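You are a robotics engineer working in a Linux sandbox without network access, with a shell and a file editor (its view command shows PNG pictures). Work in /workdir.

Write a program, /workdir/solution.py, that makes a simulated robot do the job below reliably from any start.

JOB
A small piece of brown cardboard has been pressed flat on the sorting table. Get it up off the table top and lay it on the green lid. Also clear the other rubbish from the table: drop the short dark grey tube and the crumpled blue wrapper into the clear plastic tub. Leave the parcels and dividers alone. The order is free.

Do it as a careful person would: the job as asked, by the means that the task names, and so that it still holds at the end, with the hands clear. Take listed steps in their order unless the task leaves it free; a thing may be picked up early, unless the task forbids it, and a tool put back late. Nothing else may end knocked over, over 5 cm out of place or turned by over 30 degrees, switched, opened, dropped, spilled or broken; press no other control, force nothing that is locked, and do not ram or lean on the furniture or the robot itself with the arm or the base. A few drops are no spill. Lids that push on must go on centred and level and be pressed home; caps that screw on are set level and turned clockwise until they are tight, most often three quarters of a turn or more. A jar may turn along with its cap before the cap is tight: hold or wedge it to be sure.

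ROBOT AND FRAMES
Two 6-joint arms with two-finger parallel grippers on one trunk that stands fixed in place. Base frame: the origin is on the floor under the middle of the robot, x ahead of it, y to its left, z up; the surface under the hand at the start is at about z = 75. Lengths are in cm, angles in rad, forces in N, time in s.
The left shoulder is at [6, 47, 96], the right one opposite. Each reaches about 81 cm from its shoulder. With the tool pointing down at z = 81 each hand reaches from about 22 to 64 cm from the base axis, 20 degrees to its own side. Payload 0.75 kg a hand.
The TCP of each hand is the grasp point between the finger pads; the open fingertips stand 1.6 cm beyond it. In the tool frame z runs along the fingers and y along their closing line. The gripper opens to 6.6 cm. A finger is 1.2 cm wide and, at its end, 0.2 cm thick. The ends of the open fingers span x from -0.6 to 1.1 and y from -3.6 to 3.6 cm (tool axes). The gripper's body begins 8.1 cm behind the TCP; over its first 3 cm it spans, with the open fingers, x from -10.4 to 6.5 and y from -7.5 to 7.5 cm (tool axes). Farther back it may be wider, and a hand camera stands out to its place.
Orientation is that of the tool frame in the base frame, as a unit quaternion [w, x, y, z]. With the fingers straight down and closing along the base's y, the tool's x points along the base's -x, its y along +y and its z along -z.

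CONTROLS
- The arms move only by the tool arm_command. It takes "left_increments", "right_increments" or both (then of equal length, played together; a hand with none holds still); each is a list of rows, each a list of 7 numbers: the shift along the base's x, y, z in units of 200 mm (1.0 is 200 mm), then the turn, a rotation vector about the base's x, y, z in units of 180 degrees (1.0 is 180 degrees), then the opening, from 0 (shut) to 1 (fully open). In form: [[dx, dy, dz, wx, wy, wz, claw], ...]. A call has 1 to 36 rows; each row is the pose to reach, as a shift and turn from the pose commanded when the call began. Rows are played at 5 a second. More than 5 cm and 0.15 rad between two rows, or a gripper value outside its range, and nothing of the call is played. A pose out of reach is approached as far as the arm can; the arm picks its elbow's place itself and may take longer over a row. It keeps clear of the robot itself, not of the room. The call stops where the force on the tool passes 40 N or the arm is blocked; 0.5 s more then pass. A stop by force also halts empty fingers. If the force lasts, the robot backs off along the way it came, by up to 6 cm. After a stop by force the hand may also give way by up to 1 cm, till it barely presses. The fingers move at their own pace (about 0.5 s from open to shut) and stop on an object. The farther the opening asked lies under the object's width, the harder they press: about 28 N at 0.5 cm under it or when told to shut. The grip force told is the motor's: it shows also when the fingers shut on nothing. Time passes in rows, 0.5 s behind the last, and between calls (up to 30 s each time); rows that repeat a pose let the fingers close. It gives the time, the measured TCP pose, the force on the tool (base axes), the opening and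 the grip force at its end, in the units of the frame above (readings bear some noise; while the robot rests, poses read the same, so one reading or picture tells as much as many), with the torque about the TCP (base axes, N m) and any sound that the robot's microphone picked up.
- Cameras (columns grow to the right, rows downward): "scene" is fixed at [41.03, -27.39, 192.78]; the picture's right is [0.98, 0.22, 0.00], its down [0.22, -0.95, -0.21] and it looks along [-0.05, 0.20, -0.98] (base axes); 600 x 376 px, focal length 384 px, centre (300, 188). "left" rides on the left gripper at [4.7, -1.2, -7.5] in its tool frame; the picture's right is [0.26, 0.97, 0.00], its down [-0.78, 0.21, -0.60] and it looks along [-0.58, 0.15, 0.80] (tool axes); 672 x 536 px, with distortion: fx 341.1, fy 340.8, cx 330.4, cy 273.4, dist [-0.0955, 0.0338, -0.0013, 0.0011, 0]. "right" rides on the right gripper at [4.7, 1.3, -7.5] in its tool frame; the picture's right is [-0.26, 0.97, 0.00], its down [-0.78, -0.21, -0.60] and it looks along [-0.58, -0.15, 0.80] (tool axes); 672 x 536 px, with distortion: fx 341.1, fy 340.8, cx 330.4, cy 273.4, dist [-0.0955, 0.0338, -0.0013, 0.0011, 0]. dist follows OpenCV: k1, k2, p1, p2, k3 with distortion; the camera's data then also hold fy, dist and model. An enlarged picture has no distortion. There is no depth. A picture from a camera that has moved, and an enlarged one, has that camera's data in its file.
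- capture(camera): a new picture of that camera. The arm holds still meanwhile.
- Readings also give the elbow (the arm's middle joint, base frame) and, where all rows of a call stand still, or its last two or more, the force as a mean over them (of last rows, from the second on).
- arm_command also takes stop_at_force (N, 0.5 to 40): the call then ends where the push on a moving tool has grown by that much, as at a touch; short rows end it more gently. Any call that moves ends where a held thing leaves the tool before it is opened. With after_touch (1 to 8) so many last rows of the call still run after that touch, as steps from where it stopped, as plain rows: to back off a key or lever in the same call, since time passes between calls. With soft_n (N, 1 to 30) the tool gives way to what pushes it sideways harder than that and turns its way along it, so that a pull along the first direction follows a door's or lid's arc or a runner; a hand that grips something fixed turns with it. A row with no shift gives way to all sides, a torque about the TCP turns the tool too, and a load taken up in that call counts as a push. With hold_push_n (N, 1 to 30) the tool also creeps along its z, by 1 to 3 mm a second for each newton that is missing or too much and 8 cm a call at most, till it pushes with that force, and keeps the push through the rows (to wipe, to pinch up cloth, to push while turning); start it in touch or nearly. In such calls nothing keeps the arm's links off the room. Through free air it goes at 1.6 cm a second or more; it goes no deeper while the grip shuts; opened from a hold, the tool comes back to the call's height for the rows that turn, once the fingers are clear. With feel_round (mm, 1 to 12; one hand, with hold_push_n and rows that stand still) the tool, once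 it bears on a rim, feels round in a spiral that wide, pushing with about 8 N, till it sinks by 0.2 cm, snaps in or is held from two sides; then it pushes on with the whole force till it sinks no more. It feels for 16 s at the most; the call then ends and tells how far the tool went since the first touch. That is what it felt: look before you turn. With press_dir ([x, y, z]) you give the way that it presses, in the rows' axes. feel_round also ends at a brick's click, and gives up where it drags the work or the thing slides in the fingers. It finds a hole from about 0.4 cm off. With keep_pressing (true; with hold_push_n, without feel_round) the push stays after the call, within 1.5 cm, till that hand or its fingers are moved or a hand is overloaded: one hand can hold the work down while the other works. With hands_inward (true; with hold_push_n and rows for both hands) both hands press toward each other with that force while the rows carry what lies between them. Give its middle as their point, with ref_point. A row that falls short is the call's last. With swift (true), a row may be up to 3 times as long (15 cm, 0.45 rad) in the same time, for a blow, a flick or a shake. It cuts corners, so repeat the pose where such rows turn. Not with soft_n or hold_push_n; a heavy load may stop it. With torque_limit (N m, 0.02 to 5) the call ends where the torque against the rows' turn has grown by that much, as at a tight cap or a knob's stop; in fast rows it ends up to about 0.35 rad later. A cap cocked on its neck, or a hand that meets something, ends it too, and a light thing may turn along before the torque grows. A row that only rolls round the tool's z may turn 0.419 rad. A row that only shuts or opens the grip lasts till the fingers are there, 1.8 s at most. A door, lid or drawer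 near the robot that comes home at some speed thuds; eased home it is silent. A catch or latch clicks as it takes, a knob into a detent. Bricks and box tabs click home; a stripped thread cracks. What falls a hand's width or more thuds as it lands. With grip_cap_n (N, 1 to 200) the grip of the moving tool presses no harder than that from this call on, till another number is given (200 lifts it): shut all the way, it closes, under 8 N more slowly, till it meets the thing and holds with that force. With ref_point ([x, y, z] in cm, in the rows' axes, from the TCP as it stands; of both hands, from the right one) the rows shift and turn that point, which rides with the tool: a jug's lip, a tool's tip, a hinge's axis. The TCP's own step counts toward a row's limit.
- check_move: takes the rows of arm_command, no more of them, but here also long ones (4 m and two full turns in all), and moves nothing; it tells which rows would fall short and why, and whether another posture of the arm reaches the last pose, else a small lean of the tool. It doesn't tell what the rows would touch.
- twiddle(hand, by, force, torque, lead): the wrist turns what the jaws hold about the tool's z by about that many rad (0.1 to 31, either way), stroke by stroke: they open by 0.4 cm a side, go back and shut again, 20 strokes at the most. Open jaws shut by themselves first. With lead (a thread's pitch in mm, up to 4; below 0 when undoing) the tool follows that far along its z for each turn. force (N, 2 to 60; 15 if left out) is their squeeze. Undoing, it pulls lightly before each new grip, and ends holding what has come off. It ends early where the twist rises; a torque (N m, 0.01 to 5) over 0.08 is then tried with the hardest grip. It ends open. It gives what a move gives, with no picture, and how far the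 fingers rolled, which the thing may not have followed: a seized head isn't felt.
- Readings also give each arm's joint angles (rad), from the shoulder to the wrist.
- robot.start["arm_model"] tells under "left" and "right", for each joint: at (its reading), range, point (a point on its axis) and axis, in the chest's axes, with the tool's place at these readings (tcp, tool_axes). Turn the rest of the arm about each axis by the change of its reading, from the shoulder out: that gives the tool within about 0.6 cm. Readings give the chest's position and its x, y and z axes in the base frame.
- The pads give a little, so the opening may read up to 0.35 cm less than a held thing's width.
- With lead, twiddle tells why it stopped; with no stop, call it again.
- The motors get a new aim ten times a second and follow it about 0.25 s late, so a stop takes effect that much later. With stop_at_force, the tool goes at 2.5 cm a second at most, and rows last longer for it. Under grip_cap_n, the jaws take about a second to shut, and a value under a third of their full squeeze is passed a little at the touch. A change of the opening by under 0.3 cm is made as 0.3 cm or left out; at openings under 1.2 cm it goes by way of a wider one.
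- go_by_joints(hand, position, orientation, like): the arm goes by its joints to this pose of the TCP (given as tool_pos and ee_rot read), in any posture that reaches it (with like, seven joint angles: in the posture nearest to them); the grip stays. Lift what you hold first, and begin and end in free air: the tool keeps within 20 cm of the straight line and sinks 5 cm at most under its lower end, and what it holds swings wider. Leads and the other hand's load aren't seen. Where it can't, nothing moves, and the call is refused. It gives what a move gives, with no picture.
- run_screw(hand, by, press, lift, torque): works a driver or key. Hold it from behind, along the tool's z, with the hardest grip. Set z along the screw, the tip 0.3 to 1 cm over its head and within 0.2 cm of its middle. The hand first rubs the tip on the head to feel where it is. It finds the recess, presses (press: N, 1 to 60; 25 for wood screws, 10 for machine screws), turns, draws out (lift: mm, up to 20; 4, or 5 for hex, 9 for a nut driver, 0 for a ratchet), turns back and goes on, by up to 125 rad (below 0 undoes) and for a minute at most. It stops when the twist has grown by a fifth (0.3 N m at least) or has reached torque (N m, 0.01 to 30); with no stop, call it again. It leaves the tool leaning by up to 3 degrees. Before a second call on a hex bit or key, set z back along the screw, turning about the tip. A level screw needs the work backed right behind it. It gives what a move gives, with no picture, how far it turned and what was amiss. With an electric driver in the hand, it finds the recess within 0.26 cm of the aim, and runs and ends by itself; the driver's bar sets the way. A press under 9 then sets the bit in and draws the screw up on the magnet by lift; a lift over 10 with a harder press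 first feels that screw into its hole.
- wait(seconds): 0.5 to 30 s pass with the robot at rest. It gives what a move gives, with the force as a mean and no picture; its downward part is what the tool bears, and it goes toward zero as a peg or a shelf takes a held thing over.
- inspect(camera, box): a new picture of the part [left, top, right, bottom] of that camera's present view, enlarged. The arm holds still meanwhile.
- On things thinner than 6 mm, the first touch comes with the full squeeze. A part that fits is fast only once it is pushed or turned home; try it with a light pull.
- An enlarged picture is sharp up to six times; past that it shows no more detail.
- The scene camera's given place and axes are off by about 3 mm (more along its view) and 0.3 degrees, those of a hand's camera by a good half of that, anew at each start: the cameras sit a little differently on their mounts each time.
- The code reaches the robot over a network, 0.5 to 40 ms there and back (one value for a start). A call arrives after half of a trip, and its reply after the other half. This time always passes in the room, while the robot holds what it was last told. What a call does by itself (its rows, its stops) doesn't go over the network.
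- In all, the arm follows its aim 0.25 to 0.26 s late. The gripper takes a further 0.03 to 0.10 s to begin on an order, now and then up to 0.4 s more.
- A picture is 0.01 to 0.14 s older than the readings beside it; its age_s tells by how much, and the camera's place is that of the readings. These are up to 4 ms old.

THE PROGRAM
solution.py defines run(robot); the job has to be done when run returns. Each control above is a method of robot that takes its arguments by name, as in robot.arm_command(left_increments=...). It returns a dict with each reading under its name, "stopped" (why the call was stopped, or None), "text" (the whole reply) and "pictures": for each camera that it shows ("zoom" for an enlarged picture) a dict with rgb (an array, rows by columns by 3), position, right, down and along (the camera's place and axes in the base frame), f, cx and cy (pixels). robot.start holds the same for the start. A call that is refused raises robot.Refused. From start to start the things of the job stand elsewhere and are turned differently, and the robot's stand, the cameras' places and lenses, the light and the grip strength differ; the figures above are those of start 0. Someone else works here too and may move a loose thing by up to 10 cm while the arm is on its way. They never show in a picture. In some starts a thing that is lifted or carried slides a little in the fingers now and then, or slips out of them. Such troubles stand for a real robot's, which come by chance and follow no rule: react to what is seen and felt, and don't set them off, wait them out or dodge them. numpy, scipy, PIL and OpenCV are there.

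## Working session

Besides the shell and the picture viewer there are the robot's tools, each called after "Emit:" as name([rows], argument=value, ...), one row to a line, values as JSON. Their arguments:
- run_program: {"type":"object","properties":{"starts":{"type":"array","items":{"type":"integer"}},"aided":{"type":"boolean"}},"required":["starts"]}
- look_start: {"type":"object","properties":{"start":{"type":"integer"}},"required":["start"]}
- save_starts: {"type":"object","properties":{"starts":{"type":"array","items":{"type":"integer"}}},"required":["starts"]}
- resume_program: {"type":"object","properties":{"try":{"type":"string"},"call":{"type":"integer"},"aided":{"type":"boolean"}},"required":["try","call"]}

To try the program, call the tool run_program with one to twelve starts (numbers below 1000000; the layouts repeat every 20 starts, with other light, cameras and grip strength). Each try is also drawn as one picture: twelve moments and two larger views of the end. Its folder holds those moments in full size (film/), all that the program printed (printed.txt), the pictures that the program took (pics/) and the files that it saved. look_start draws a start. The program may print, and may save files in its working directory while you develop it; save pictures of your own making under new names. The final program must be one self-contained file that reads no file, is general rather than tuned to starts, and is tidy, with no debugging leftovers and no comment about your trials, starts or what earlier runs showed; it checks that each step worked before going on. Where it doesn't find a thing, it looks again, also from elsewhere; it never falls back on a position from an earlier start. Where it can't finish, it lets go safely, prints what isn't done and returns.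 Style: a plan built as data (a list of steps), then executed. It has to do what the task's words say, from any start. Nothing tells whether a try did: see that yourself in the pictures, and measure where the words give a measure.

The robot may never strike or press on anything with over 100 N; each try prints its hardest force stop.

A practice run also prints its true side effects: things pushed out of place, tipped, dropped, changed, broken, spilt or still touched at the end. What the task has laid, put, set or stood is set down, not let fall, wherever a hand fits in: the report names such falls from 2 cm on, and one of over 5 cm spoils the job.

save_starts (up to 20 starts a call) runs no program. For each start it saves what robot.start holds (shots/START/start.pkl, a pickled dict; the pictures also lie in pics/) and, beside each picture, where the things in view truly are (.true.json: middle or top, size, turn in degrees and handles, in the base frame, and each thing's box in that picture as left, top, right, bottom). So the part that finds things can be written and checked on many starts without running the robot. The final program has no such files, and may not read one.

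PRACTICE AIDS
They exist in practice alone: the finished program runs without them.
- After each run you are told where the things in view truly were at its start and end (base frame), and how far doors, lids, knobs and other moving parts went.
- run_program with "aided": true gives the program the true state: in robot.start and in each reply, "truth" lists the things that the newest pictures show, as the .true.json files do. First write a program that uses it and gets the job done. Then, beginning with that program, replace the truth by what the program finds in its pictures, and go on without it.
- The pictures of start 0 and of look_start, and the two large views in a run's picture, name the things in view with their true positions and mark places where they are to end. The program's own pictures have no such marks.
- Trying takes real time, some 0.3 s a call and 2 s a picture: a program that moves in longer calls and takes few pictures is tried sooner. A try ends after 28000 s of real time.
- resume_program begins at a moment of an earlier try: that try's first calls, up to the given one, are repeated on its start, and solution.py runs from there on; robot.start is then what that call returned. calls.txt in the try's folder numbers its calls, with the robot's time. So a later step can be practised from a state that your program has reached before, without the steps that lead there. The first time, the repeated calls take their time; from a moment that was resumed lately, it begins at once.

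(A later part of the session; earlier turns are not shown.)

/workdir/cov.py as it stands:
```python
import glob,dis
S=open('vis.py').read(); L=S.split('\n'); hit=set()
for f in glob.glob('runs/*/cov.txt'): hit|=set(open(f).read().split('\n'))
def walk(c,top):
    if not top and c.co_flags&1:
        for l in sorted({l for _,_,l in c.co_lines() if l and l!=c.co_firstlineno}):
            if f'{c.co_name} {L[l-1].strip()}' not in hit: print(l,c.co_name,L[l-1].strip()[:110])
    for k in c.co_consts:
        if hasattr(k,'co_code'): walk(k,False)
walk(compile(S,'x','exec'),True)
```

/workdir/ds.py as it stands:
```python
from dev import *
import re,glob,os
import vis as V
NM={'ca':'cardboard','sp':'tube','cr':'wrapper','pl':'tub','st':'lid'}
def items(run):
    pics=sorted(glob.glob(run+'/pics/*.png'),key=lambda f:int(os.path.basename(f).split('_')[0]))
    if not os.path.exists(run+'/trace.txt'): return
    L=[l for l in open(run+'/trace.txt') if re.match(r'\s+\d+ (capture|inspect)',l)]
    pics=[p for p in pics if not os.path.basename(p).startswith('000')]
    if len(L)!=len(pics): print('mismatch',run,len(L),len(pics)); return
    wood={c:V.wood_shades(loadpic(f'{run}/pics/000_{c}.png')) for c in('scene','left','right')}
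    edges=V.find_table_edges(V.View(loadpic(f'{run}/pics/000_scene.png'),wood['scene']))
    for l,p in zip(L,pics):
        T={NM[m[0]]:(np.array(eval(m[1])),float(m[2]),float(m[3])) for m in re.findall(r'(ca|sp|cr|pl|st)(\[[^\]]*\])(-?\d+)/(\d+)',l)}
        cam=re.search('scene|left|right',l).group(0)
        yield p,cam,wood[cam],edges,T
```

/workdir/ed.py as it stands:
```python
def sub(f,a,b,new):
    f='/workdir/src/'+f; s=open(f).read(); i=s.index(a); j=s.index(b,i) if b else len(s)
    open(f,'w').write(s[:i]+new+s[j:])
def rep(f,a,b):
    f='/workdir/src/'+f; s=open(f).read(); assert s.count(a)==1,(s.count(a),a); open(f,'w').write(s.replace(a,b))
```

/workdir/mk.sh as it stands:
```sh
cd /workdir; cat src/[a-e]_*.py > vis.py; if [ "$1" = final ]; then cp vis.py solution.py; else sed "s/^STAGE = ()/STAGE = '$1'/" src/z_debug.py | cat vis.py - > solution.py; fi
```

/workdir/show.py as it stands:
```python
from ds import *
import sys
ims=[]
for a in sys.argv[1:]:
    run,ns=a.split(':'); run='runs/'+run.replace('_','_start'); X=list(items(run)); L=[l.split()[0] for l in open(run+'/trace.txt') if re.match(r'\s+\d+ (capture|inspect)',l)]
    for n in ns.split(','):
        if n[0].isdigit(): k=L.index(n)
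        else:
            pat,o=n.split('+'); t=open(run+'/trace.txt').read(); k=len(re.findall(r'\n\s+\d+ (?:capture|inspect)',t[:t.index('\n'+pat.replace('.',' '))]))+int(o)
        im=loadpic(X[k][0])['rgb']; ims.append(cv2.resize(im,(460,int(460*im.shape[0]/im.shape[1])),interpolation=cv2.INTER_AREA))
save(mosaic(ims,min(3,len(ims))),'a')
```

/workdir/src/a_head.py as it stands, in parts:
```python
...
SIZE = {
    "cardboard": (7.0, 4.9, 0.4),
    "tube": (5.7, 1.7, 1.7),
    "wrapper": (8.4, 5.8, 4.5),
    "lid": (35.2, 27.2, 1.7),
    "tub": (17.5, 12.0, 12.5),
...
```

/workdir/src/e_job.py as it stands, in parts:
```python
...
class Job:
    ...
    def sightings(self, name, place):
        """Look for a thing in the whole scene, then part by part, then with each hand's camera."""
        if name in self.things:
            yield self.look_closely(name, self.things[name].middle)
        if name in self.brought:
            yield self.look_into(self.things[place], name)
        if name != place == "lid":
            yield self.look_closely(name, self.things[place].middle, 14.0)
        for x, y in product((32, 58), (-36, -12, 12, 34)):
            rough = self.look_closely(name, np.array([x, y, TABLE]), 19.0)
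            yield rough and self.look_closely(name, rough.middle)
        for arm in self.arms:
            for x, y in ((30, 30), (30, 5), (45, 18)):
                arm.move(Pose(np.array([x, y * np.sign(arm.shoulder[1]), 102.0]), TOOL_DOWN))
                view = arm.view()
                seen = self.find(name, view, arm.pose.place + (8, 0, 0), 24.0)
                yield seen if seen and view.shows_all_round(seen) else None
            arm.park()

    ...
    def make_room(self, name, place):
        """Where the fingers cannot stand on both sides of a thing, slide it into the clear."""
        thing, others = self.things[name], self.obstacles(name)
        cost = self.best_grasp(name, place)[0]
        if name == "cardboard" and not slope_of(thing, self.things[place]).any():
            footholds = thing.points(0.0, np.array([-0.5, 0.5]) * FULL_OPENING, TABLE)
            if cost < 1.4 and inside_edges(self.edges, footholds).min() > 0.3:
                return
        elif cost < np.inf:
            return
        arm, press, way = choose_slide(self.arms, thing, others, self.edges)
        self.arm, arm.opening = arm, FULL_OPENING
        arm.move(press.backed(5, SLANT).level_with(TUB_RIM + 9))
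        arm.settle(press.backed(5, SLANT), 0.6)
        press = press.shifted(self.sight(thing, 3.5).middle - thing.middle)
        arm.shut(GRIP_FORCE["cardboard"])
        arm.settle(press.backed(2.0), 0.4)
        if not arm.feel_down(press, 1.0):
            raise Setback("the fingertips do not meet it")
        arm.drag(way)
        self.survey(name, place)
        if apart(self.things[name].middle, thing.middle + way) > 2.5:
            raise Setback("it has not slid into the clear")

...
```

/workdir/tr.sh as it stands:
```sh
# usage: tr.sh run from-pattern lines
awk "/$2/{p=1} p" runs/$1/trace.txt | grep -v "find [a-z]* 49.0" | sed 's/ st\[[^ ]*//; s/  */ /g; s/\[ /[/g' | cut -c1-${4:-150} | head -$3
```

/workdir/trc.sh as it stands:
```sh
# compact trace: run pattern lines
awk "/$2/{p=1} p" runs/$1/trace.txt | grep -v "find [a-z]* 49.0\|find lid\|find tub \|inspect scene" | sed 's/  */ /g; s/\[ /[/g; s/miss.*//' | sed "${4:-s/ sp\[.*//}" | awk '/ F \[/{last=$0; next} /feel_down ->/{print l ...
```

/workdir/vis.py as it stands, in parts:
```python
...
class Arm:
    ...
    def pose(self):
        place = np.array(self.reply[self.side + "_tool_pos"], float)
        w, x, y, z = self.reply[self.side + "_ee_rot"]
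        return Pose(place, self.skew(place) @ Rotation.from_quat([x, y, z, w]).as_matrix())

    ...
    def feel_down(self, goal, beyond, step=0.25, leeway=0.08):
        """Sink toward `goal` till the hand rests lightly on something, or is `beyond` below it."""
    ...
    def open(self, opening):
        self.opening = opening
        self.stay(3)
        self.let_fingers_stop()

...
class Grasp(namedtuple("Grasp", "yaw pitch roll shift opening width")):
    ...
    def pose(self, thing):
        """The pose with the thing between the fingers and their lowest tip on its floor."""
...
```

Emit:
run_program(starts=[128,133,134,135,136,137,138,139], aided=true)

```text
start 128: the program ran to its end; ended at 287 s after 219 calls; force stops 0; side effects: none; picture: runs/023_start128/film.png
truly, at the start (base frame, cm): cardboard scrap middle [26.4, -6.2, 75.2], turned 81.0 degrees; storage bin lid middle [58.2, -23.9, 75.8], turned 130.0 degrees; spent roll core middle [33.0, 22.0, 75.8], turned -60.0 degrees; plastic tub middle [54.2, 19.2, 81.2], turned 105.0 degrees; crumpled wrapper middle [36.7, 11.4, 77.2], turned -85.0 degrees
truly, at the end (base frame, cm): cardboard scrap middle [55.8, -24.2, 76.9], turned 81.0 degrees; storage bin lid middle [59.2, -23.8, 75.8], turned 130.0 degrees; spent roll core middle [53.6, 18.8, 76.2], turned -132.0 degrees; plastic tub middle [54.2, 19.2, 81.2], turned 105.0 degrees; crumpled wrapper middle [57.7, 19.6, 77.6], turned 117.0 degrees
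{'tube': 'stale', 'wrapper': 'slide', 'cardboard': 'hold'}
wrapper, make_room: the fingertips do not meet it
cardboard, carry_to_lid: staged while holding
Done: the tube and the wrapper are in the tub, and the cardboard lies on the lid.

start 133: the program ran to its end; ended at 366 s after 270 calls; force stops 0; side effects: none; picture: runs/023_start133/film.png
truly, at the start (base frame, cm): cardboard scrap middle [24.0, -3.4, 75.2], turned -87.0 degrees; storage bin lid middle [49.3, -23.1, 75.8], turned -102.0 degrees; spent roll core middle [33.0, 22.0, 75.8], turned -60.0 degrees; plastic tub middle [54.7, 13.0, 81.2], turned 1.0 degrees; crumpled wrapper middle [40.9, 2.7, 77.2], turned -5.0 degrees
truly, at the end (base frame, cm): cardboard scrap middle [50.3, -23.5, 76.9], turned -87.0 degrees; storage bin lid middle [50.3, -22.9, 75.8], turned -102.0 degrees; spent roll core middle [53.7, 19.6, 76.2], turned -89.0 degrees; plastic tub middle [54.7, 13.0, 81.2], turned 1.0 degrees; crumpled wrapper middle [53.5, 12.2, 77.6], turned 99.0 degrees; parcel middle [55.4, 74.6, 96.5], turned -96.0 degrees; parcel middle [54.9, 76.3, 88.1], turned -85.0 degrees; parcel middle [53.2, 75.4, 79.5], turned -92.0 degrees
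{'tube': 'stale', 'wrapper': 'hold', 'cardboard': 'blind'}
wrapper, carry_to_tub: staged while holding
cardboard, survey: the cardboard is nowhere to be seen
Done: the tube and the wrapper are in the tub, and the cardboard lies on the lid.

start 134: the program ran to its end; ended at 274 s after 211 calls; force stops 0; side effects: none; picture: runs/023_start134/film.png
truly, at the start (base frame, cm): cardboard scrap middle [27.7, -22.2, 75.2], turned 0.0 degrees; storage bin lid middle [55.1, -19.4, 75.8], turned -20.0 degrees; spent roll core middle [38.0, 22.0, 75.8], turned -60.0 degrees; plastic tub middle [65.0, 13.8, 81.2], turned -124.0 degrees; crumpled wrapper middle [29.2, 0.6, 77.2], turned 53.0 degrees
truly, at the end (base frame, cm): cardboard scrap middle [53.3, -20.4, 76.9], turned 1.0 degrees; storage bin lid middle [55.2, -19.2, 75.8], turned -20.0 degrees; spent roll core middle [62.6, 12.9, 76.2], turned 17.0 degrees; plastic tub middle [65.0, 13.8, 81.2], turned -124.0 degrees; crumpled wrapper middle [66.0, 12.9, 77.3], turned 123.0 degrees; parcel middle [60.1, 72.2, 114.4], turned -97.0 degrees; parcel middle [60.9, 73.9, 105.4], turned -86.0 degrees; parcel middle [60.4, 74.5, 96.5], turned -96.0 degrees; parcel middle [59.9, 76.3, 88.1], turned -85.0 degrees
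{'tube': 'hold', 'wrapper': 'stale', 'cardboard': 'blind'}
tube, carry_to_tub: staged while holding
Done: the tube and the wrapper are in the tub, and the cardboard lies on the lid.

start 135: the program ran to its end; ended at 337 s after 246 calls; force stops 0; side effects: none; picture: runs/023_start135/film.png
truly, at the start (base frame, cm): cardboard scrap middle [27.1, -19.0, 75.2], turned 58.0 degrees; storage bin lid middle [55.4, -41.7, 75.8], turned -108.0 degrees; spent roll core middle [38.0, 12.0, 75.8], turned -60.0 degrees; plastic tub middle [52.4, 11.5, 81.2], turned -125.0 degrees; crumpled wrapper middle [26.9, -1.5, 77.2], turned -74.0 degrees
truly, at the end (base frame, cm): cardboard scrap middle [56.1, -41.9, 76.9], turned 58.0 degrees; storage bin lid middle [56.4, -42.0, 75.8], turned -108.0 degrees; spent roll core middle [49.6, 9.4, 76.2], turned 62.0 degrees; plastic tub middle [52.4, 11.5, 81.2], turned -125.0 degrees; crumpled wrapper middle [52.3, 10.9, 77.7], turned -30.0 degrees
{'tube': 'hold', 'wrapper': 'stale', 'cardboard': 'slide'}
tube, line_up: it is not where it was seen
tube, carry_to_tub: staged while holding
Done: the tube and the wrapper are in the tub, and the cardboard lies on the lid.

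start 136: the program ran to its end; ended at 259 s after 190 calls; force stops 0; side effects: none; picture: runs/023_start136/film.png
truly, at the start (base frame, cm): cardboard scrap middle [28.9, -16.2, 75.2], turned 146.0 degrees; storage bin lid middle [61.0, -22.2, 75.8], turned 92.0 degrees; spent roll core middle [38.0, 17.0, 75.8], turned -60.0 degrees; plastic tub middle [52.2, 7.1, 81.2], turned 152.0 degrees; crumpled wrapper middle [32.4, -2.8, 77.2], turned -115.0 degrees
truly, at the end (base frame, cm): cardboard scrap middle [55.7, -24.7, 76.9], turned 145.0 degrees; storage bin lid middle [61.2, -22.1, 75.8], turned 92.0 degrees; spent roll core middle [48.9, 4.5, 76.2], turned 95.0 degrees; plastic tub middle [52.2, 7.1, 81.2], turned 152.0 degrees; crumpled wrapper middle [53.6, 7.4, 78.5], turned -123.0 degrees; parcel middle [59.9, 71.3, 88.1], turned -85.0 degrees; parcel middle [58.2, 70.4, 79.5], turned -92.0 degrees
{'tube': 'slide', 'wrapper': 'stale', 'cardboard': 'blind'}
Done: the tube and the wrapper are in the tub, and the cardboard lies on the lid.

start 137: the program ran to its end; ended at 302 s after 233 calls; force stops 0; side effects: none; picture: runs/023_start137/film.png
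truly, at the start (base frame, cm): cardboard scrap middle [30.7, -27.2, 75.2], turned 110.0 degrees; storage bin lid middle [63.6, -26.8, 75.8], turned -56.0 degrees; spent roll core middle [38.0, 17.0, 75.8], turned -60.0 degrees; plastic tub middle [56.5, 8.4, 81.2], turned -98.0 degrees; crumpled wrapper middle [29.0, 7.0, 77.2], turned 125.0 degrees
truly, at the end (base frame, cm): cardboard scrap middle [57.9, -29.4, 76.9], turned 109.0 degrees; storage bin lid middle [63.8, -26.8, 75.8], turned -56.0 degrees; spent roll core middle [60.9, 9.8, 76.2], turned 38.0 degrees; plastic tub middle [56.5, 8.4, 81.2], turned -98.0 degrees; crumpled wrapper middle [54.7, 8.2, 77.6], turned -147.0 degrees; parcel middle [60.9, 68.9, 105.4], turned -86.0 degrees; parcel middle [60.4, 69.6, 96.5], turned -96.0 degrees; parcel middle [59.9, 71.3, 88.1], turned -85.0 degrees
{'tube': 'stale', 'wrapper': 'hold', 'cardboard': 'blind'}
wrapper, carry_to_tub: staged while holding
cardboard, survey: the cardboard is nowhere to be seen
Done: the tube and the wrapper are in the tub, and the cardboard lies on the lid.

start 138: the program ran to its end; ended at 253 s after 190 calls; force stops 0; side effects: none; picture: runs/023_start138/film.png
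truly, at the start (base frame, cm): cardboard scrap middle [24.6, -17.7, 75.2], turned 137.0 degrees; storage bin lid middle [57.1, -27.0, 75.8], turned -39.0 degrees; spent roll core middle [33.0, 17.0, 75.8], turned -60.0 degrees; plastic tub middle [52.8, 14.3, 81.2], turned -69.0 degrees; crumpled wrapper middle [24.2, 0.9, 77.2], turned 55.0 degrees
truly, at the end (base frame, cm): cardboard scrap middle [53.5, -27.3, 76.9], turned 137.0 degrees; storage bin lid middle [57.2, -27.0, 75.8], turned -39.0 degrees; spent roll core middle [53.4, 15.0, 76.2], turned 70.0 degrees; plastic tub middle [52.8, 14.3, 81.2], turned -70.0 degrees; crumpled wrapper middle [55.5, 16.8, 80.0], turned -48.0 degrees; parcel middle [54.9, 71.3, 88.1], turned -85.0 degrees; parcel middle [53.2, 70.4, 79.5], turned -92.0 degrees
{'tube': 'slide', 'wrapper': 'stale', 'cardboard': 'blind'}
Done: the tube and the wrapper are in the tub, and the cardboard lies on the lid.

start 139: the program ran to its end; ended at 248 s after 185 calls; force stops 0; side effects: none; picture: runs/023_start139/film.png
truly, at the start (base frame, cm): cardboard scrap middle [32.0, -13.8, 75.2], turned 112.0 degrees; storage bin lid middle [64.4, -26.5, 75.8], turned 54.0 degrees; spent roll core middle [43.0, 27.0, 75.8], turned -60.0 degrees; plastic tub middle [60.3, 26.6, 81.2], turned -94.0 degrees; crumpled wrapper middle [31.6, 4.4, 77.2], turned -92.0 degrees
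truly, at the end (base frame, cm): cardboard scrap middle [57.3, -29.9, 76.9], turned 112.0 degrees; storage bin lid middle [64.0, -26.8, 75.8], turned 54.0 degrees; plastic tub middle [60.3, 26.6, 81.2], turned -93.0 degrees; crumpled wrapper middle [59.1, 27.8, 78.4], turned 8.0 degrees
{'tube': 'blind', 'wrapper': 'slide', 'cardboard': 'stale'}
Done: the tube and the wrapper are in the tub, and the cardboard lies on the lid.
```

```bash
cd /workdir && python3 cov.py; sh trc.sh 023_start128 "^make_room wrapper" 8 's/ ca\[.*pl/ pl/'; sh trc.sh 023_start139 "^make_room wrapper" 6 's/ ca\[.*pl/ pl/'; sh trc.sh 023_start136 "^make_room tube" 6 's/ ca\[.*sp/ sp/; s/ cr\[.*//'; sh trc.sh 023_start138 "^make_room tube" 6 's/ ca\[.*sp/ sp/; s/ cr\[.*//'; awk '/^survey cardboard/{p=1} p' runs/023_start137/trace.txt | grep "capture [lr]" | head -6 | cut -c1-30; awk '/^survey cardboard/{p=1} p' runs/023_start133/trace.txt | grep "capture [lr]" | head -6 | cut -c1-30
```

```text
308 find_table_edges return limits
320 find_lid return None
350 find_tub return None
441 slope_of heights = (LID_TOP - TABLE) * (1 - gaps / max(gaps.max(), 3.0))
442 slope_of return np.linalg.lstsq(corners * (1, 1, 0) + UP, heights, rcond=None)[0]
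555 play self.sense = np.zeros(3)
556 play raise Setback(self.reply["stopped"])
589 settle if miss > within + 1:
590 settle raise Setback("the hand does not get to its place")
743 choose_drop raise Setback("the tub is out of reach")
759 choose_lay raise Setback("there is no clear way to the lid")
772 clear_way raise Setback("there is no clear place to slide it to")
794 choose_slide raise Setback("no fingertip can get at it")
871 locate print(f"The {name} went down over the tub and is not on the table; the rim may hide it.")
894 check_hold raise Setback(f"it is not between the fingers, which read {self.arm.width} cm")
957 make_room raise Setback("it has not slid into the clear")
964 line_up raise Setback("no hand has room to take it")
985 line_up raise Setback("it shifted while the hand came down")
1000 straddle continue
1008 straddle raise Setback("the fingers do not come down beside it")
1046 carry_to_lid raise Setback("the lid does not stay in its place")
1052 lay_down raise Setback("the lid is not under the hand")
1080 carry_to_tub raise Setback("the tub does not stay in its place")
1089 confirm raise Setback(f"it has not ended up at the {place}")
1095 recover return
1138 execute except (Setback, job.robot.Refused) as hitch:
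1139 execute print(f"{thing}, recover: {hitch}")
1144 execute pending, undone[thing] = others, place
1151 run print(f"Not done: the {thing} could not be brought to the {place}.")
make_room wrapper tub
 54 capture left pl[54.2,19.2,81.2]105/0 cr[36.7,11.4,77.2]-85/0 find wrapper 3.5 [36.1 11.85 77.25] 94.6
 72 96.1 l 2 [35.51, 11.94, 80.02] F [1.1, -3.7, 8.4] g 0.08 0.4  False
SETBACK the fingertips do not meet it
 76 capture scene pl[54.2,19.2,81.2]105/0 cr[36.9,11.2,77.2]-85/0
 find wrapper 4.0 [37.11 11.07 77.25] 98.5
make_room wrapper tub
line_up wrapper tub
make_room wrapper tub
 54 capture left pl[60.3,26.6,81.2]-94/0 cr[31.6,4.4,77.2]-92/0 find wrapper 3.5 [31.32 5.48 77.25] 93.1
 75 107.9 l 2 [30.73, 5.06, 80.03] F [-6.5, 10.4, 4.9] g 0.0 3.5  True
 86 capture scene pl[60.3,26.6,81.2]-94/0 cr[35.2,4.7,77.2]-94/0
 find wrapper 4.0 [35.01 5.23 77.25] 94.3
line_up wrapper tub
make_room tube tub
 9 capture left sp[38.0,17.0,75.8]-60/90 pl[52.2,7.1,81.2]152/0 find tube 3.5 [37.68 16.58 75.85] -145.9
 22 42.0 l 2 [37.03, 16.58, 78.32] F [-5.5, 6.0, -1.2] g 0.04 0.0  True
 35 capture scene sp[41.1,17.0,75.8]-61/90 pl[52.2,7.1,81.2]152/0
 find tube 4.0 [41.11 17.43 75.85] -151.5
line_up tube tub
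make_room tube tub
 8 capture left sp[33.0,17.0,75.8]-60/90 pl[52.8,14.3,81.2]-69/0 find tube 3.5 [32.65 17.43 75.85] -140.0
 22 37.7 l 2 [32.49, 17.05, 78.38] F [-2.6, 1.8, 1.0] g 0.0 0.0  True
 34 capture scene sp[36.3,16.8,75.8]-59/90 pl[52.8,14.3,81.2]-69/0
 find tube 4.0 [35.58 17.22 75.85] -149.6
line_up tube tub
    177 capture left ca[30.7,-
    179 capture left ca[30.7,-
    181 capture left ca[30.7,-
    184 capture right ca[30.7,
    186 capture right ca[30.7,
    188 capture right ca[30.7,
    174 capture left ca[24.0,-
    176 capture left ca[24.0,-
    178 capture left ca[24.0,-
    181 capture right ca[24.0,
    183 capture right ca[24.0,
    185 capture right ca[24.0,
```

```bash
cd /workdir && python3 show.py 023_137:184,186,188 023_133:176,186,188
```

```text
Traceback (most recent call last):
  File "/workdir/show.py", line 7, in <module>
    if n[0].isdigit(): k=L.index(n)
                         ~~~~~~~^^^
ValueError: '186' is not in list
```

View /workdir/v/a.png

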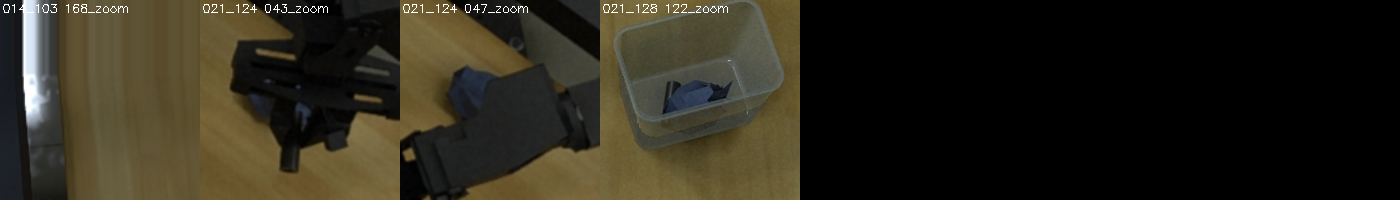

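```bash
cd /workdir && python3 show.py 023_137:184,186,188 023_133:176,183,185; grep -A1 -E " (184|186) capture" runs/023_start137/trace.txt | grep find;  grep -A1 -E " (176|183) capture" runs/023_start133/trace.txt | grep find
```

```text
      find cardboard 24.0 [ 28.65 -27.07  75.4 ] 111.5
      find cardboard 24.0 None
      find cardboard 24.0 [43.3 -6.8 75.4] 162.5
      find cardboard 24.0 None
```

View /workdir/v/a.png

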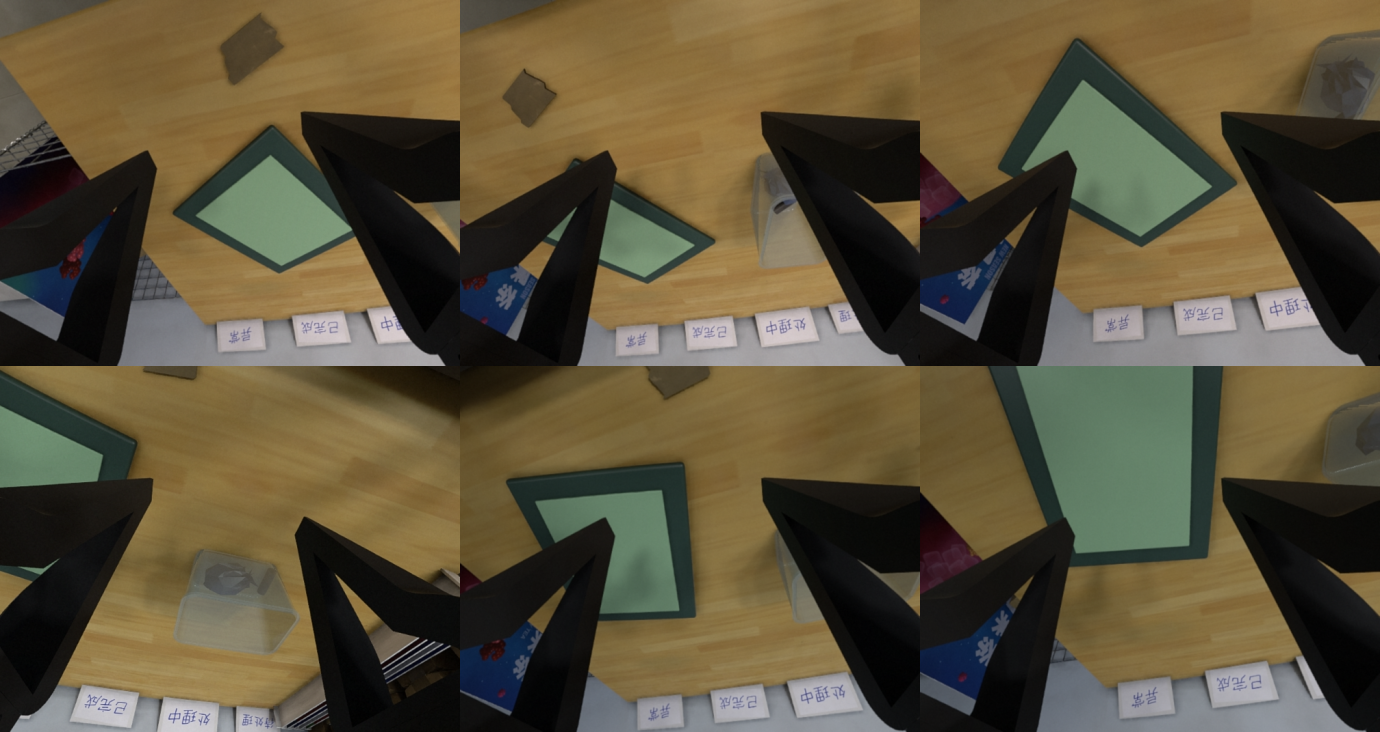

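```bash
cd /workdir && python3 - <<'E'
from ed import *
rep('e_job.py','((30, 30), (30, 5), (45, 18))','((24, 30), (24, 6), (42, 18))')
rep('e_job.py','arm.pose.place + (8, 0, 0), 24.0','arm.pose.place + (12, 0, 0), 24.0')
rep('e_job.py','arm.feel_down(press, 1.0)','arm.feel_down(press, 1.0 + 0.2 * SIZE[name][2])')
E
for f in runs/02[13]*/trace.txt; do awk '/^take cardboard/{p=1; s=""; m=0; next} p&&/^let_go|SETBACK/{print FILENAME, substr(s,1,70), "max", m; p=0} p{for(i=1;i<=NF;i++) if($i=="g") {s=s" "$(i+1)"/"$(i+2); if($(i+2)>m) m=$(i+2)}}' $f; done | cut -c6-190; sh tr.sh 021_start122 "^take cardboard" 6
cat > solution.py <<'E'
def run(robot):
    for cap in (3, 6, 10, 15, 20, 200):
        for _ in range(2):
            r = robot.arm_command(right_increments=[[0] * 7] * 5, grip_cap_n=cap)
        print(cap, r['right_grip_width'], r['right_grasp_force'], r['stopped'], [l for l in r['text'].split('\n') if 'heard' in l])
        if cap in (3, 200): robot.capture(camera='right')
    robot.arm_command(right_increments=[[0] * 6 + [1]] * 5)
    robot.arm_command(right_increments=[[0, 0, z / 20, 0, 0, 0, 1] for z in (1, 2, 3, 4)])
    robot.capture(camera='right')
E
```

```text
021_start103/trace.txt  4.96/3.5 4.96/4.0 4.96/4.0 4.96/4.3 4.96/3.6 4.96/3.0 4.96/3.6 4.96/3 max 4.3
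021_start122/trace.txt  4.96/3.0 4.96/3.8 4.96/4.4 4.96/3.5 4.96/3.5 4.96/3.4 4.96/3.7 4.96/3 max 4.4
021_start123/trace.txt  4.96/5.2 4.96/5.7 4.96/5.4 4.96/5.4 4.93/4.6 4.93/4.6 4.93/5.2 4.93/5 max 5.7
021_start124/trace.txt  4.94/3.0 4.94/2.5 4.94/3.2 4.94/2.9 4.94/3.3 4.94/2.9 4.94/2.9 4.94/3 max 3.3
021_start125/trace.txt  4.94/5.1 4.94/5.3 4.94/5.3 4.94/5.0 4.94/5.0 4.94/4.6 4.94/5.2 4.94/4 max 5.4
021_start126/trace.txt  4.95/1.6 4.95/2.2 4.95/2.8 4.95/2.6 4.95/1.7 4.95/2.0 4.95/2.1 4.95/2 max 2.8
021_start127/trace.txt  4.95/4.2 4.95/3.9 4.95/3.8 4.95/4.2 4.92/3.4 4.92/3.6 4.92/3.9 4.92/3 max 4.2
021_start129/trace.txt  4.96/4.1 4.96/4.3 4.96/4.0 4.96/4.0 4.96/3.9 4.96/4.0 4.96/4.6 4.96/4 max 4.6
021_start130/trace.txt  4.95/3.7 4.95/3.3 4.95/2.8 4.95/3.0 4.95/3.0 4.95/3.4 4.95/3.0 4.95/2 max 3.7
021_start131/trace.txt  4.97/3.0 4.97/2.4 4.97/3.1 4.97/2.9 4.97/2.6 4.97/2.9 4.97/3.1 4.97/2 max 3.3
021_start132/trace.txt  4.95/3.4 4.95/3.5 4.95/3.3 4.95/3.4 4.95/3.6 4.95/3.8 4.95/3.6 4.95/2 max 3.8
023_start128/trace.txt  4.91/4.1 4.91/4.0 4.91/3.3 4.91/3.9 max 4.1
023_start128/trace.txt  4.95/3.3 4.95/3.8 4.95/3.5 4.95/3.5 4.95/4.1 4.95/3.6 4.95/3.5 4.95/3 max 4.1
023_start133/trace.txt  4.95/5.6 4.95/5.3 4.95/5.1 4.95/4.9 4.95/5.4 4.95/5.5 4.95/5.0 4.95/5 max 5.7
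023_start134/trace.txt  4.95/4.9 4.95/5.5 4.95/5.3 4.95/5.6 4.95/4.8 4.95/5.3 4.95/5.2 4.95/5 max 6.0
023_start135/trace.txt  4.94/4.4 4.94/4.2 4.94/3.7 4.94/4.2 4.94/3.9 4.94/4.3 4.94/4.7 4.94/4 max 4.7
023_start136/trace.txt  4.94/4.7 4.94/4.2 4.94/4.7 4.94/4.3 4.94/4.4 4.94/4.2 4.94/5.0 4.94/5 max 9.0
023_start137/trace.txt  4.95/4.0 4.95/3.7 4.99/0.5 4.95/3.9 4.95/3.2 4.95/3.3 4.95/3.5 4.95/3 max 4.1
023_start138/trace.txt  4.95/4.7 4.95/5.0 4.95/4.9 4.95/4.9 4.95/4.5 4.95/5.7 4.95/5.1 4.95/4 max 5.7
023_start139/trace.txt  6.28/2.3 6.26/2.7 4.99/2.1 4.97/1.6 4.97/1.9 4.97/2.0 4.97/2.0 4.97/1 max 2.7
take cardboard lid
 120 146.0 r 3 [30.15, -18.87, 76.65] F [-1.5, -1.7, 1.4] g 4.96 3.0 
 121 146.8 r 1 [30.15, -18.86, 76.66] F [-1.3, -3.6, 1.0] g 4.96 3.8 
 122 148.7 r 7 [30.12, -18.91, 79.31] F [-0.6, -1.7, -10.4] g 4.96 4.4 miss [-0.03 -0.05 -0.55] [-0.3 0.5 -0.7]
 123 149.6 r 2 [30.13, -18.71, 79.92] F [9.7, 10.8, -8.7] g 4.96 3.5 miss [-0.02 0.15 0.06] [0.1 -0.2 0.1]
carry_to_lid cardboard lid
```

Emit:
resume_program(try="021_start122", call=119, aided=true)

```text
start 122: the program ran to its end; ended at 166 s after 17 calls; force stops 0; side effects: none; picture: runs/024_start122/film.png
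truly, at the start (base frame, cm): cardboard scrap middle [29.8, -19.0, 75.2], turned 55.0 degrees; storage bin lid middle [62.1, -28.5, 75.8], turned -153.0 degrees; spent roll core middle [38.0, 22.0, 75.8], turned -60.0 degrees; plastic tub middle [56.1, 13.4, 81.2], turned 152.0 degrees; crumpled wrapper middle [28.0, 5.4, 77.2], turned 111.0 degrees
truly, at the end (base frame, cm): cardboard scrap middle [29.9, -19.0, 75.2], turned 55.0 degrees; storage bin lid middle [62.1, -28.5, 75.8], turned -153.0 degrees; spent roll core middle [51.8, 13.3, 76.2], turned 153.0 degrees; plastic tub middle [56.1, 13.4, 81.2], turned 153.0 degrees; crumpled wrapper middle [54.6, 10.0, 77.3], turned 118.0 degrees; parcel middle [60.1, 72.2, 114.4], turned -97.0 degrees; parcel middle [60.9, 73.9, 105.4], turned -86.0 degrees; parcel middle [60.4, 74.5, 96.5], turned -96.0 degrees
3 4.96 3.2 None []
6 4.93 5.5 None []
10 4.9 8.2 None []
15 4.9 13.6 None []
20 4.86 16.9 None []
200 4.86 28.5 None []
```

```bash
cd /workdir && python3 -c "
import cv2,glob,numpy as np
f=sorted(glob.glob('runs/024_start122/pics/*right*.png'))[-3:]
cv2.imwrite('v/a.png',cv2.resize(np.hstack([cv2.imread(x) for x in f]),None,fx=.62,fy=.62,interpolation=cv2.INTER_AREA)); print(f)"
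```

```text
['runs/024_start122/pics/145_right.png', 'runs/024_start122/pics/157_right.png', 'runs/024_start122/pics/161_right.png']
```

View /workdir/v/a.png

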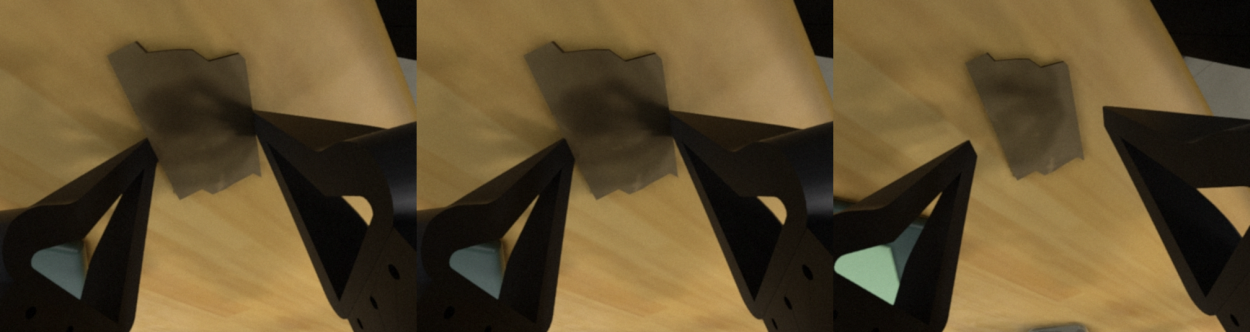

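```bash
cd /workdir && sh mk.sh final && wc solution.py && awk 'length>110{print FILENAME":"FNR": "length}' src/[a-e]_*.py; python3 -m pyflakes solution.py 2>&1 | head; python3 - <<'E'
import ast,re
S=open('/workdir/solution.py').read(); T=ast.parse(S)
names=[n.name for n in ast.walk(T) if isinstance(n,(ast.FunctionDef,ast.ClassDef))]+[t.id for n in T.body if isinstance(n,ast.Assign) for t in ast.walk(n.targets[0]) if isinstance(t,ast.Name)]
print('unused',[n for n in names if len(re.findall(r'\b'+n+r'\b',S))<2])
for f in ast.walk(T):
    if isinstance(f,ast.FunctionDef):
        st={n.id for n in ast.walk(f) if isinstance(n,ast.Name) and isinstance(n.ctx,ast.Store)}|{a.arg for a in f.args.args}; ld={n.id for n in ast.walk(f) if isinstance(n,ast.Name) and isinstance(n.ctx,ast.Load)}
        if st-ld-{'_','self','name','place'}: print(f.name,st-ld)
E
sed -n '/def best_grasp/,/def carry_to_lid/p' src/e_job.py
```

```text
 1153  6491 54389 solution.py
src/b_vision.py:251: 111
src/d_plan.py:113: 117
src/e_job.py:48: 113
src/e_job.py:110: 112
src/e_job.py:117: 115
src/e_job.py:270: 113
python3.13: No module named pyflakes
unused ['run']
    def best_grasp(self, name, place):
        """The cost, the arm and the grasp with which the thing is best taken to its place."""
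        thing, goal, options = self.things[name], self.things[place], grasp_options(name)
        obstacles = self.obstacles(name, "lid") if thing.floor == LID_TOP else self.obstacles(name)
        if name == "cardboard":
            options = [option for option in options if meets_edges(option[0], thing, goal)]
        choices = []
        for arm in self.arms:
            stretch = apart(arm.shoulder, goal.middle)
            grasp, cost = choose_grasp(arm, thing, options, obstacles)
            if grasp and stretch < (70 if place == "lid" else 78):
                choices.append((cost + 0.1 * max(0, stretch - 62), arm, grasp))
        return min(choices, key=lambda choice: choice[0], default=(np.inf, None, None))

    def check_hold(self):
        grasp = self.grasp
        if not 0.55 * grasp.width < self.arm.width < min(grasp.width + 0.9, grasp.opening - 0.15):
            raise Setback(f"it is not between the fingers, which read {self.arm.width} cm")

    def sight(self, thing, reach):
        """The thing as the hand's camera shows it, with its heading kept on the same side."""
        view = self.arm.view()
        if thing.name == "cardboard":
            card, lid = self.things["cardboard"], self.things["lid"]
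            view.slope = slope_of(thing, lid.shifted(thing.middle - card.middle))
        seen = FINDERS[thing.name](view, Area(thing.middle, reach, self.edges[:0], thing.floor))
        if seen is None or apart(seen.middle, thing.middle) > reach - 1:
            raise Setback("it is not where it was seen")
        return seen._replace(middle=view.raised(seen.middle), yaw=thing.yaw + wrap(seen.yaw - thing.yaw, np.pi))

    def has_moved(self, place):
        """Look again at the lid or the tub, and note where it is if someone has moved it."""
        before = self.things[place]
        view = self.zoom(before.middle, 15.0 + 0.7 * SIZE[place][0])
        seen = self.find(place, view, before.middle, 12.0)
        if not seen or (apart(seen.middle, before.middle) < 1.5 and abs(wrap(seen.yaw - before.yaw, np.pi)) < 0.3):
            return False
        if place == "tub" and tub_contrast(view, before, 0.5) > 0.7 * tub_contrast(view, seen, 0.5):
            return False
        self.things[place] = seen
        return True

    def survey(self, name, place):
        """With the arms out of the way, see where everything is."""
        for arm in self.arms:
            arm.park()
        self.scene = View(self.robot.capture(camera="scene")["pictures"]["scene"], self.wood)
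        self.edges = find_table_edges(self.scene)
        self.offset = np.zeros(3)
        self.things = {}
        for other in FINDERS:
            seen = other not in self.cleared and self.find(other, self.scene, WORK_MIDDLE, WORK_REACH)
            if seen:
                self.things[other] = seen
        goal, thing = self.locate(place, place), self.locate(name, place)
        if thing is None or goal.outside(thing.middle) < -ARRIVED[place]:
            self.cleared.add(name)

    def make_room(self, name, place):
        """Where the fingers cannot stand on both sides of a thing, slide it into the clear."""
        thing, others = self.things[name], self.obstacles(name)
        cost = self.best_grasp(name, place)[0]
        if name == "cardboard" and not slope_of(thing, self.things[place]).any():
            footholds = thing.points(0.0, np.array([-0.5, 0.5]) * FULL_OPENING, TABLE)
            if cost < 1.4 and inside_edges(self.edges, footholds).min() > 0.3:
                return
        elif cost < np.inf:
            return
        arm, press, way = choose_slide(self.arms, thing, others, self.edges)
        self.arm, arm.opening = arm, FULL_OPENING
        arm.move(press.backed(5, SLANT).level_with(TUB_RIM + 9))
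        arm.settle(press.backed(5, SLANT), 0.6)
        press = press.shifted(self.sight(thing, 3.5).middle - thing.middle)
        arm.shut(GRIP_FORCE["cardboard"])
        arm.settle(press.backed(2.0), 0.4)
        if not arm.feel_down(press, 1.0 + 0.2 * SIZE[name][2]):
            raise Setback("the fingertips do not meet it")
        arm.drag(way)
        self.survey(name, place)
        if apart(self.things[name].middle, thing.middle + way) > 2.5:
            raise Setback("it has not slid into the clear")

    def line_up(self, name, place):
        """Come down over the thing, looking at it from three heights to centre and level the hand."""
        thing = self.things[name]
        _, arm, grasp = self.best_grasp(name, place)
        if grasp is None:
            raise Setback("no hand has room to take it")
        self.arm, self.grasp = arm, grasp
        arm.opening = FULL_OPENING
        lowest = SIZE[name][2] + 1.5
        levels = np.linspace(lowest - 12 * grasp.pose(thing).axes[2, 2], lowest, 3)
        arm.move(grasp.pose(thing).backed(levels[0], SLANT).level_with(TUB_RIM + 9))
        places, middles = [], []
        for level in levels:
            arm.settle(grasp.pose(thing).backed(level, SLANT), 0.7)
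            thing = self.sight(thing, 3.5 if middles else 6.5)
            places.append(arm.pose.place)
            middles.append(thing.middle)
            if arm.opening != grasp.opening:
                arm.open(grasp.opening)

        # A hand that leans from its readings sees the thing drift in step with its height.
        heights = np.subtract(places, middles)[:, 2]
        course = np.polyfit(heights, places, 1)[0]
        drift, middle = np.polyfit(heights, middles, 1)
        skew = np.cross(course, drift) / (course @ (course - drift))
        if np.abs(middles - middle - np.outer(heights, drift)).max() > 0.3 or np.linalg.norm(skew) > 0.25:
            raise Setback("it shifted while the hand came down")
        arm.add_skew(skew)
        self.offset = np.clip(at_height(middle - self.things[name].middle, 0), -1.5, 1.5)
        self.things[name] = thing._replace(middle=middle - self.offset)

    def straddle(self, name, place):
        """Lower the open fingers on either side of the thing."""
        arm, grasp, thing = self.arm, self.grasp, self.for_hand(name)
        height = SIZE[name][2]
        for _ in range(3):
            arm.settle(grasp.pose(thing).backed(height + 1.0), 0.25, 1.0)
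            thing = self.sight(thing, 2.5)
            goal = grasp.pose(thing)
            met = arm.feel_down(goal, 1.2) or thing.floor == LID_TOP
            if not met or arm.pose.place[2] - goal.place[2] > 1.1:
                continue
            if name != "cardboard":
                break
            thing = self.sight(thing, 2.5)
            along, across, _ = arm.pose.to_tool(grasp.pose(thing).place)
            if abs(across) < 0.45 and abs(along) < 0.9:
                break
        else:
            raise Setback("the fingers do not come down beside it")
        self.things[name] = thing.shifted(-self.offset)

    def take(self, name, place):
        """Close gently on the thing and lift it just clear of the table and the lid."""
        arm, thing = self.arm, self.for_hand(name)
        pose = self.grasp.pose(thing)
        if name != "cardboard":
            arm.lift_off(0.3)
        arm.shut(GRIP_FORCE[name])
        for _ in range(3):
            if name != "wrapper" and arm.width > self.grasp.width + 0.4:
                arm.lift_off(0.15)
                arm.let_fingers_stop()
        self.check_hold()
        length, width, height = SIZE[name]
        if name == "wrapper":
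            body = [thing.outline(thing.floor + share * height, (scale * length, scale * width))
                    for share, scale in ((0.1, 0.7), (0.5, 1.0), (0.9, 0.7))]
            body.append(thing.points(np.array([-0.63, 0.63]) * length, 0.0, thing.floor + height / 2))
        else:
            body = [thing.outline(thing.floor), thing.outline(thing.floor + height)]
        self.load = pose.to_tool(np.vstack(body))
        self.source = Pose(arm.pose.place, pose.axes)
        arm.settle(self.source.shifted((LID_TOP + 1.5 - thing.floor) * UP), 0.5, 0.6)
        self.check_hold()

    def carry_to_lid(self, name, place):
```

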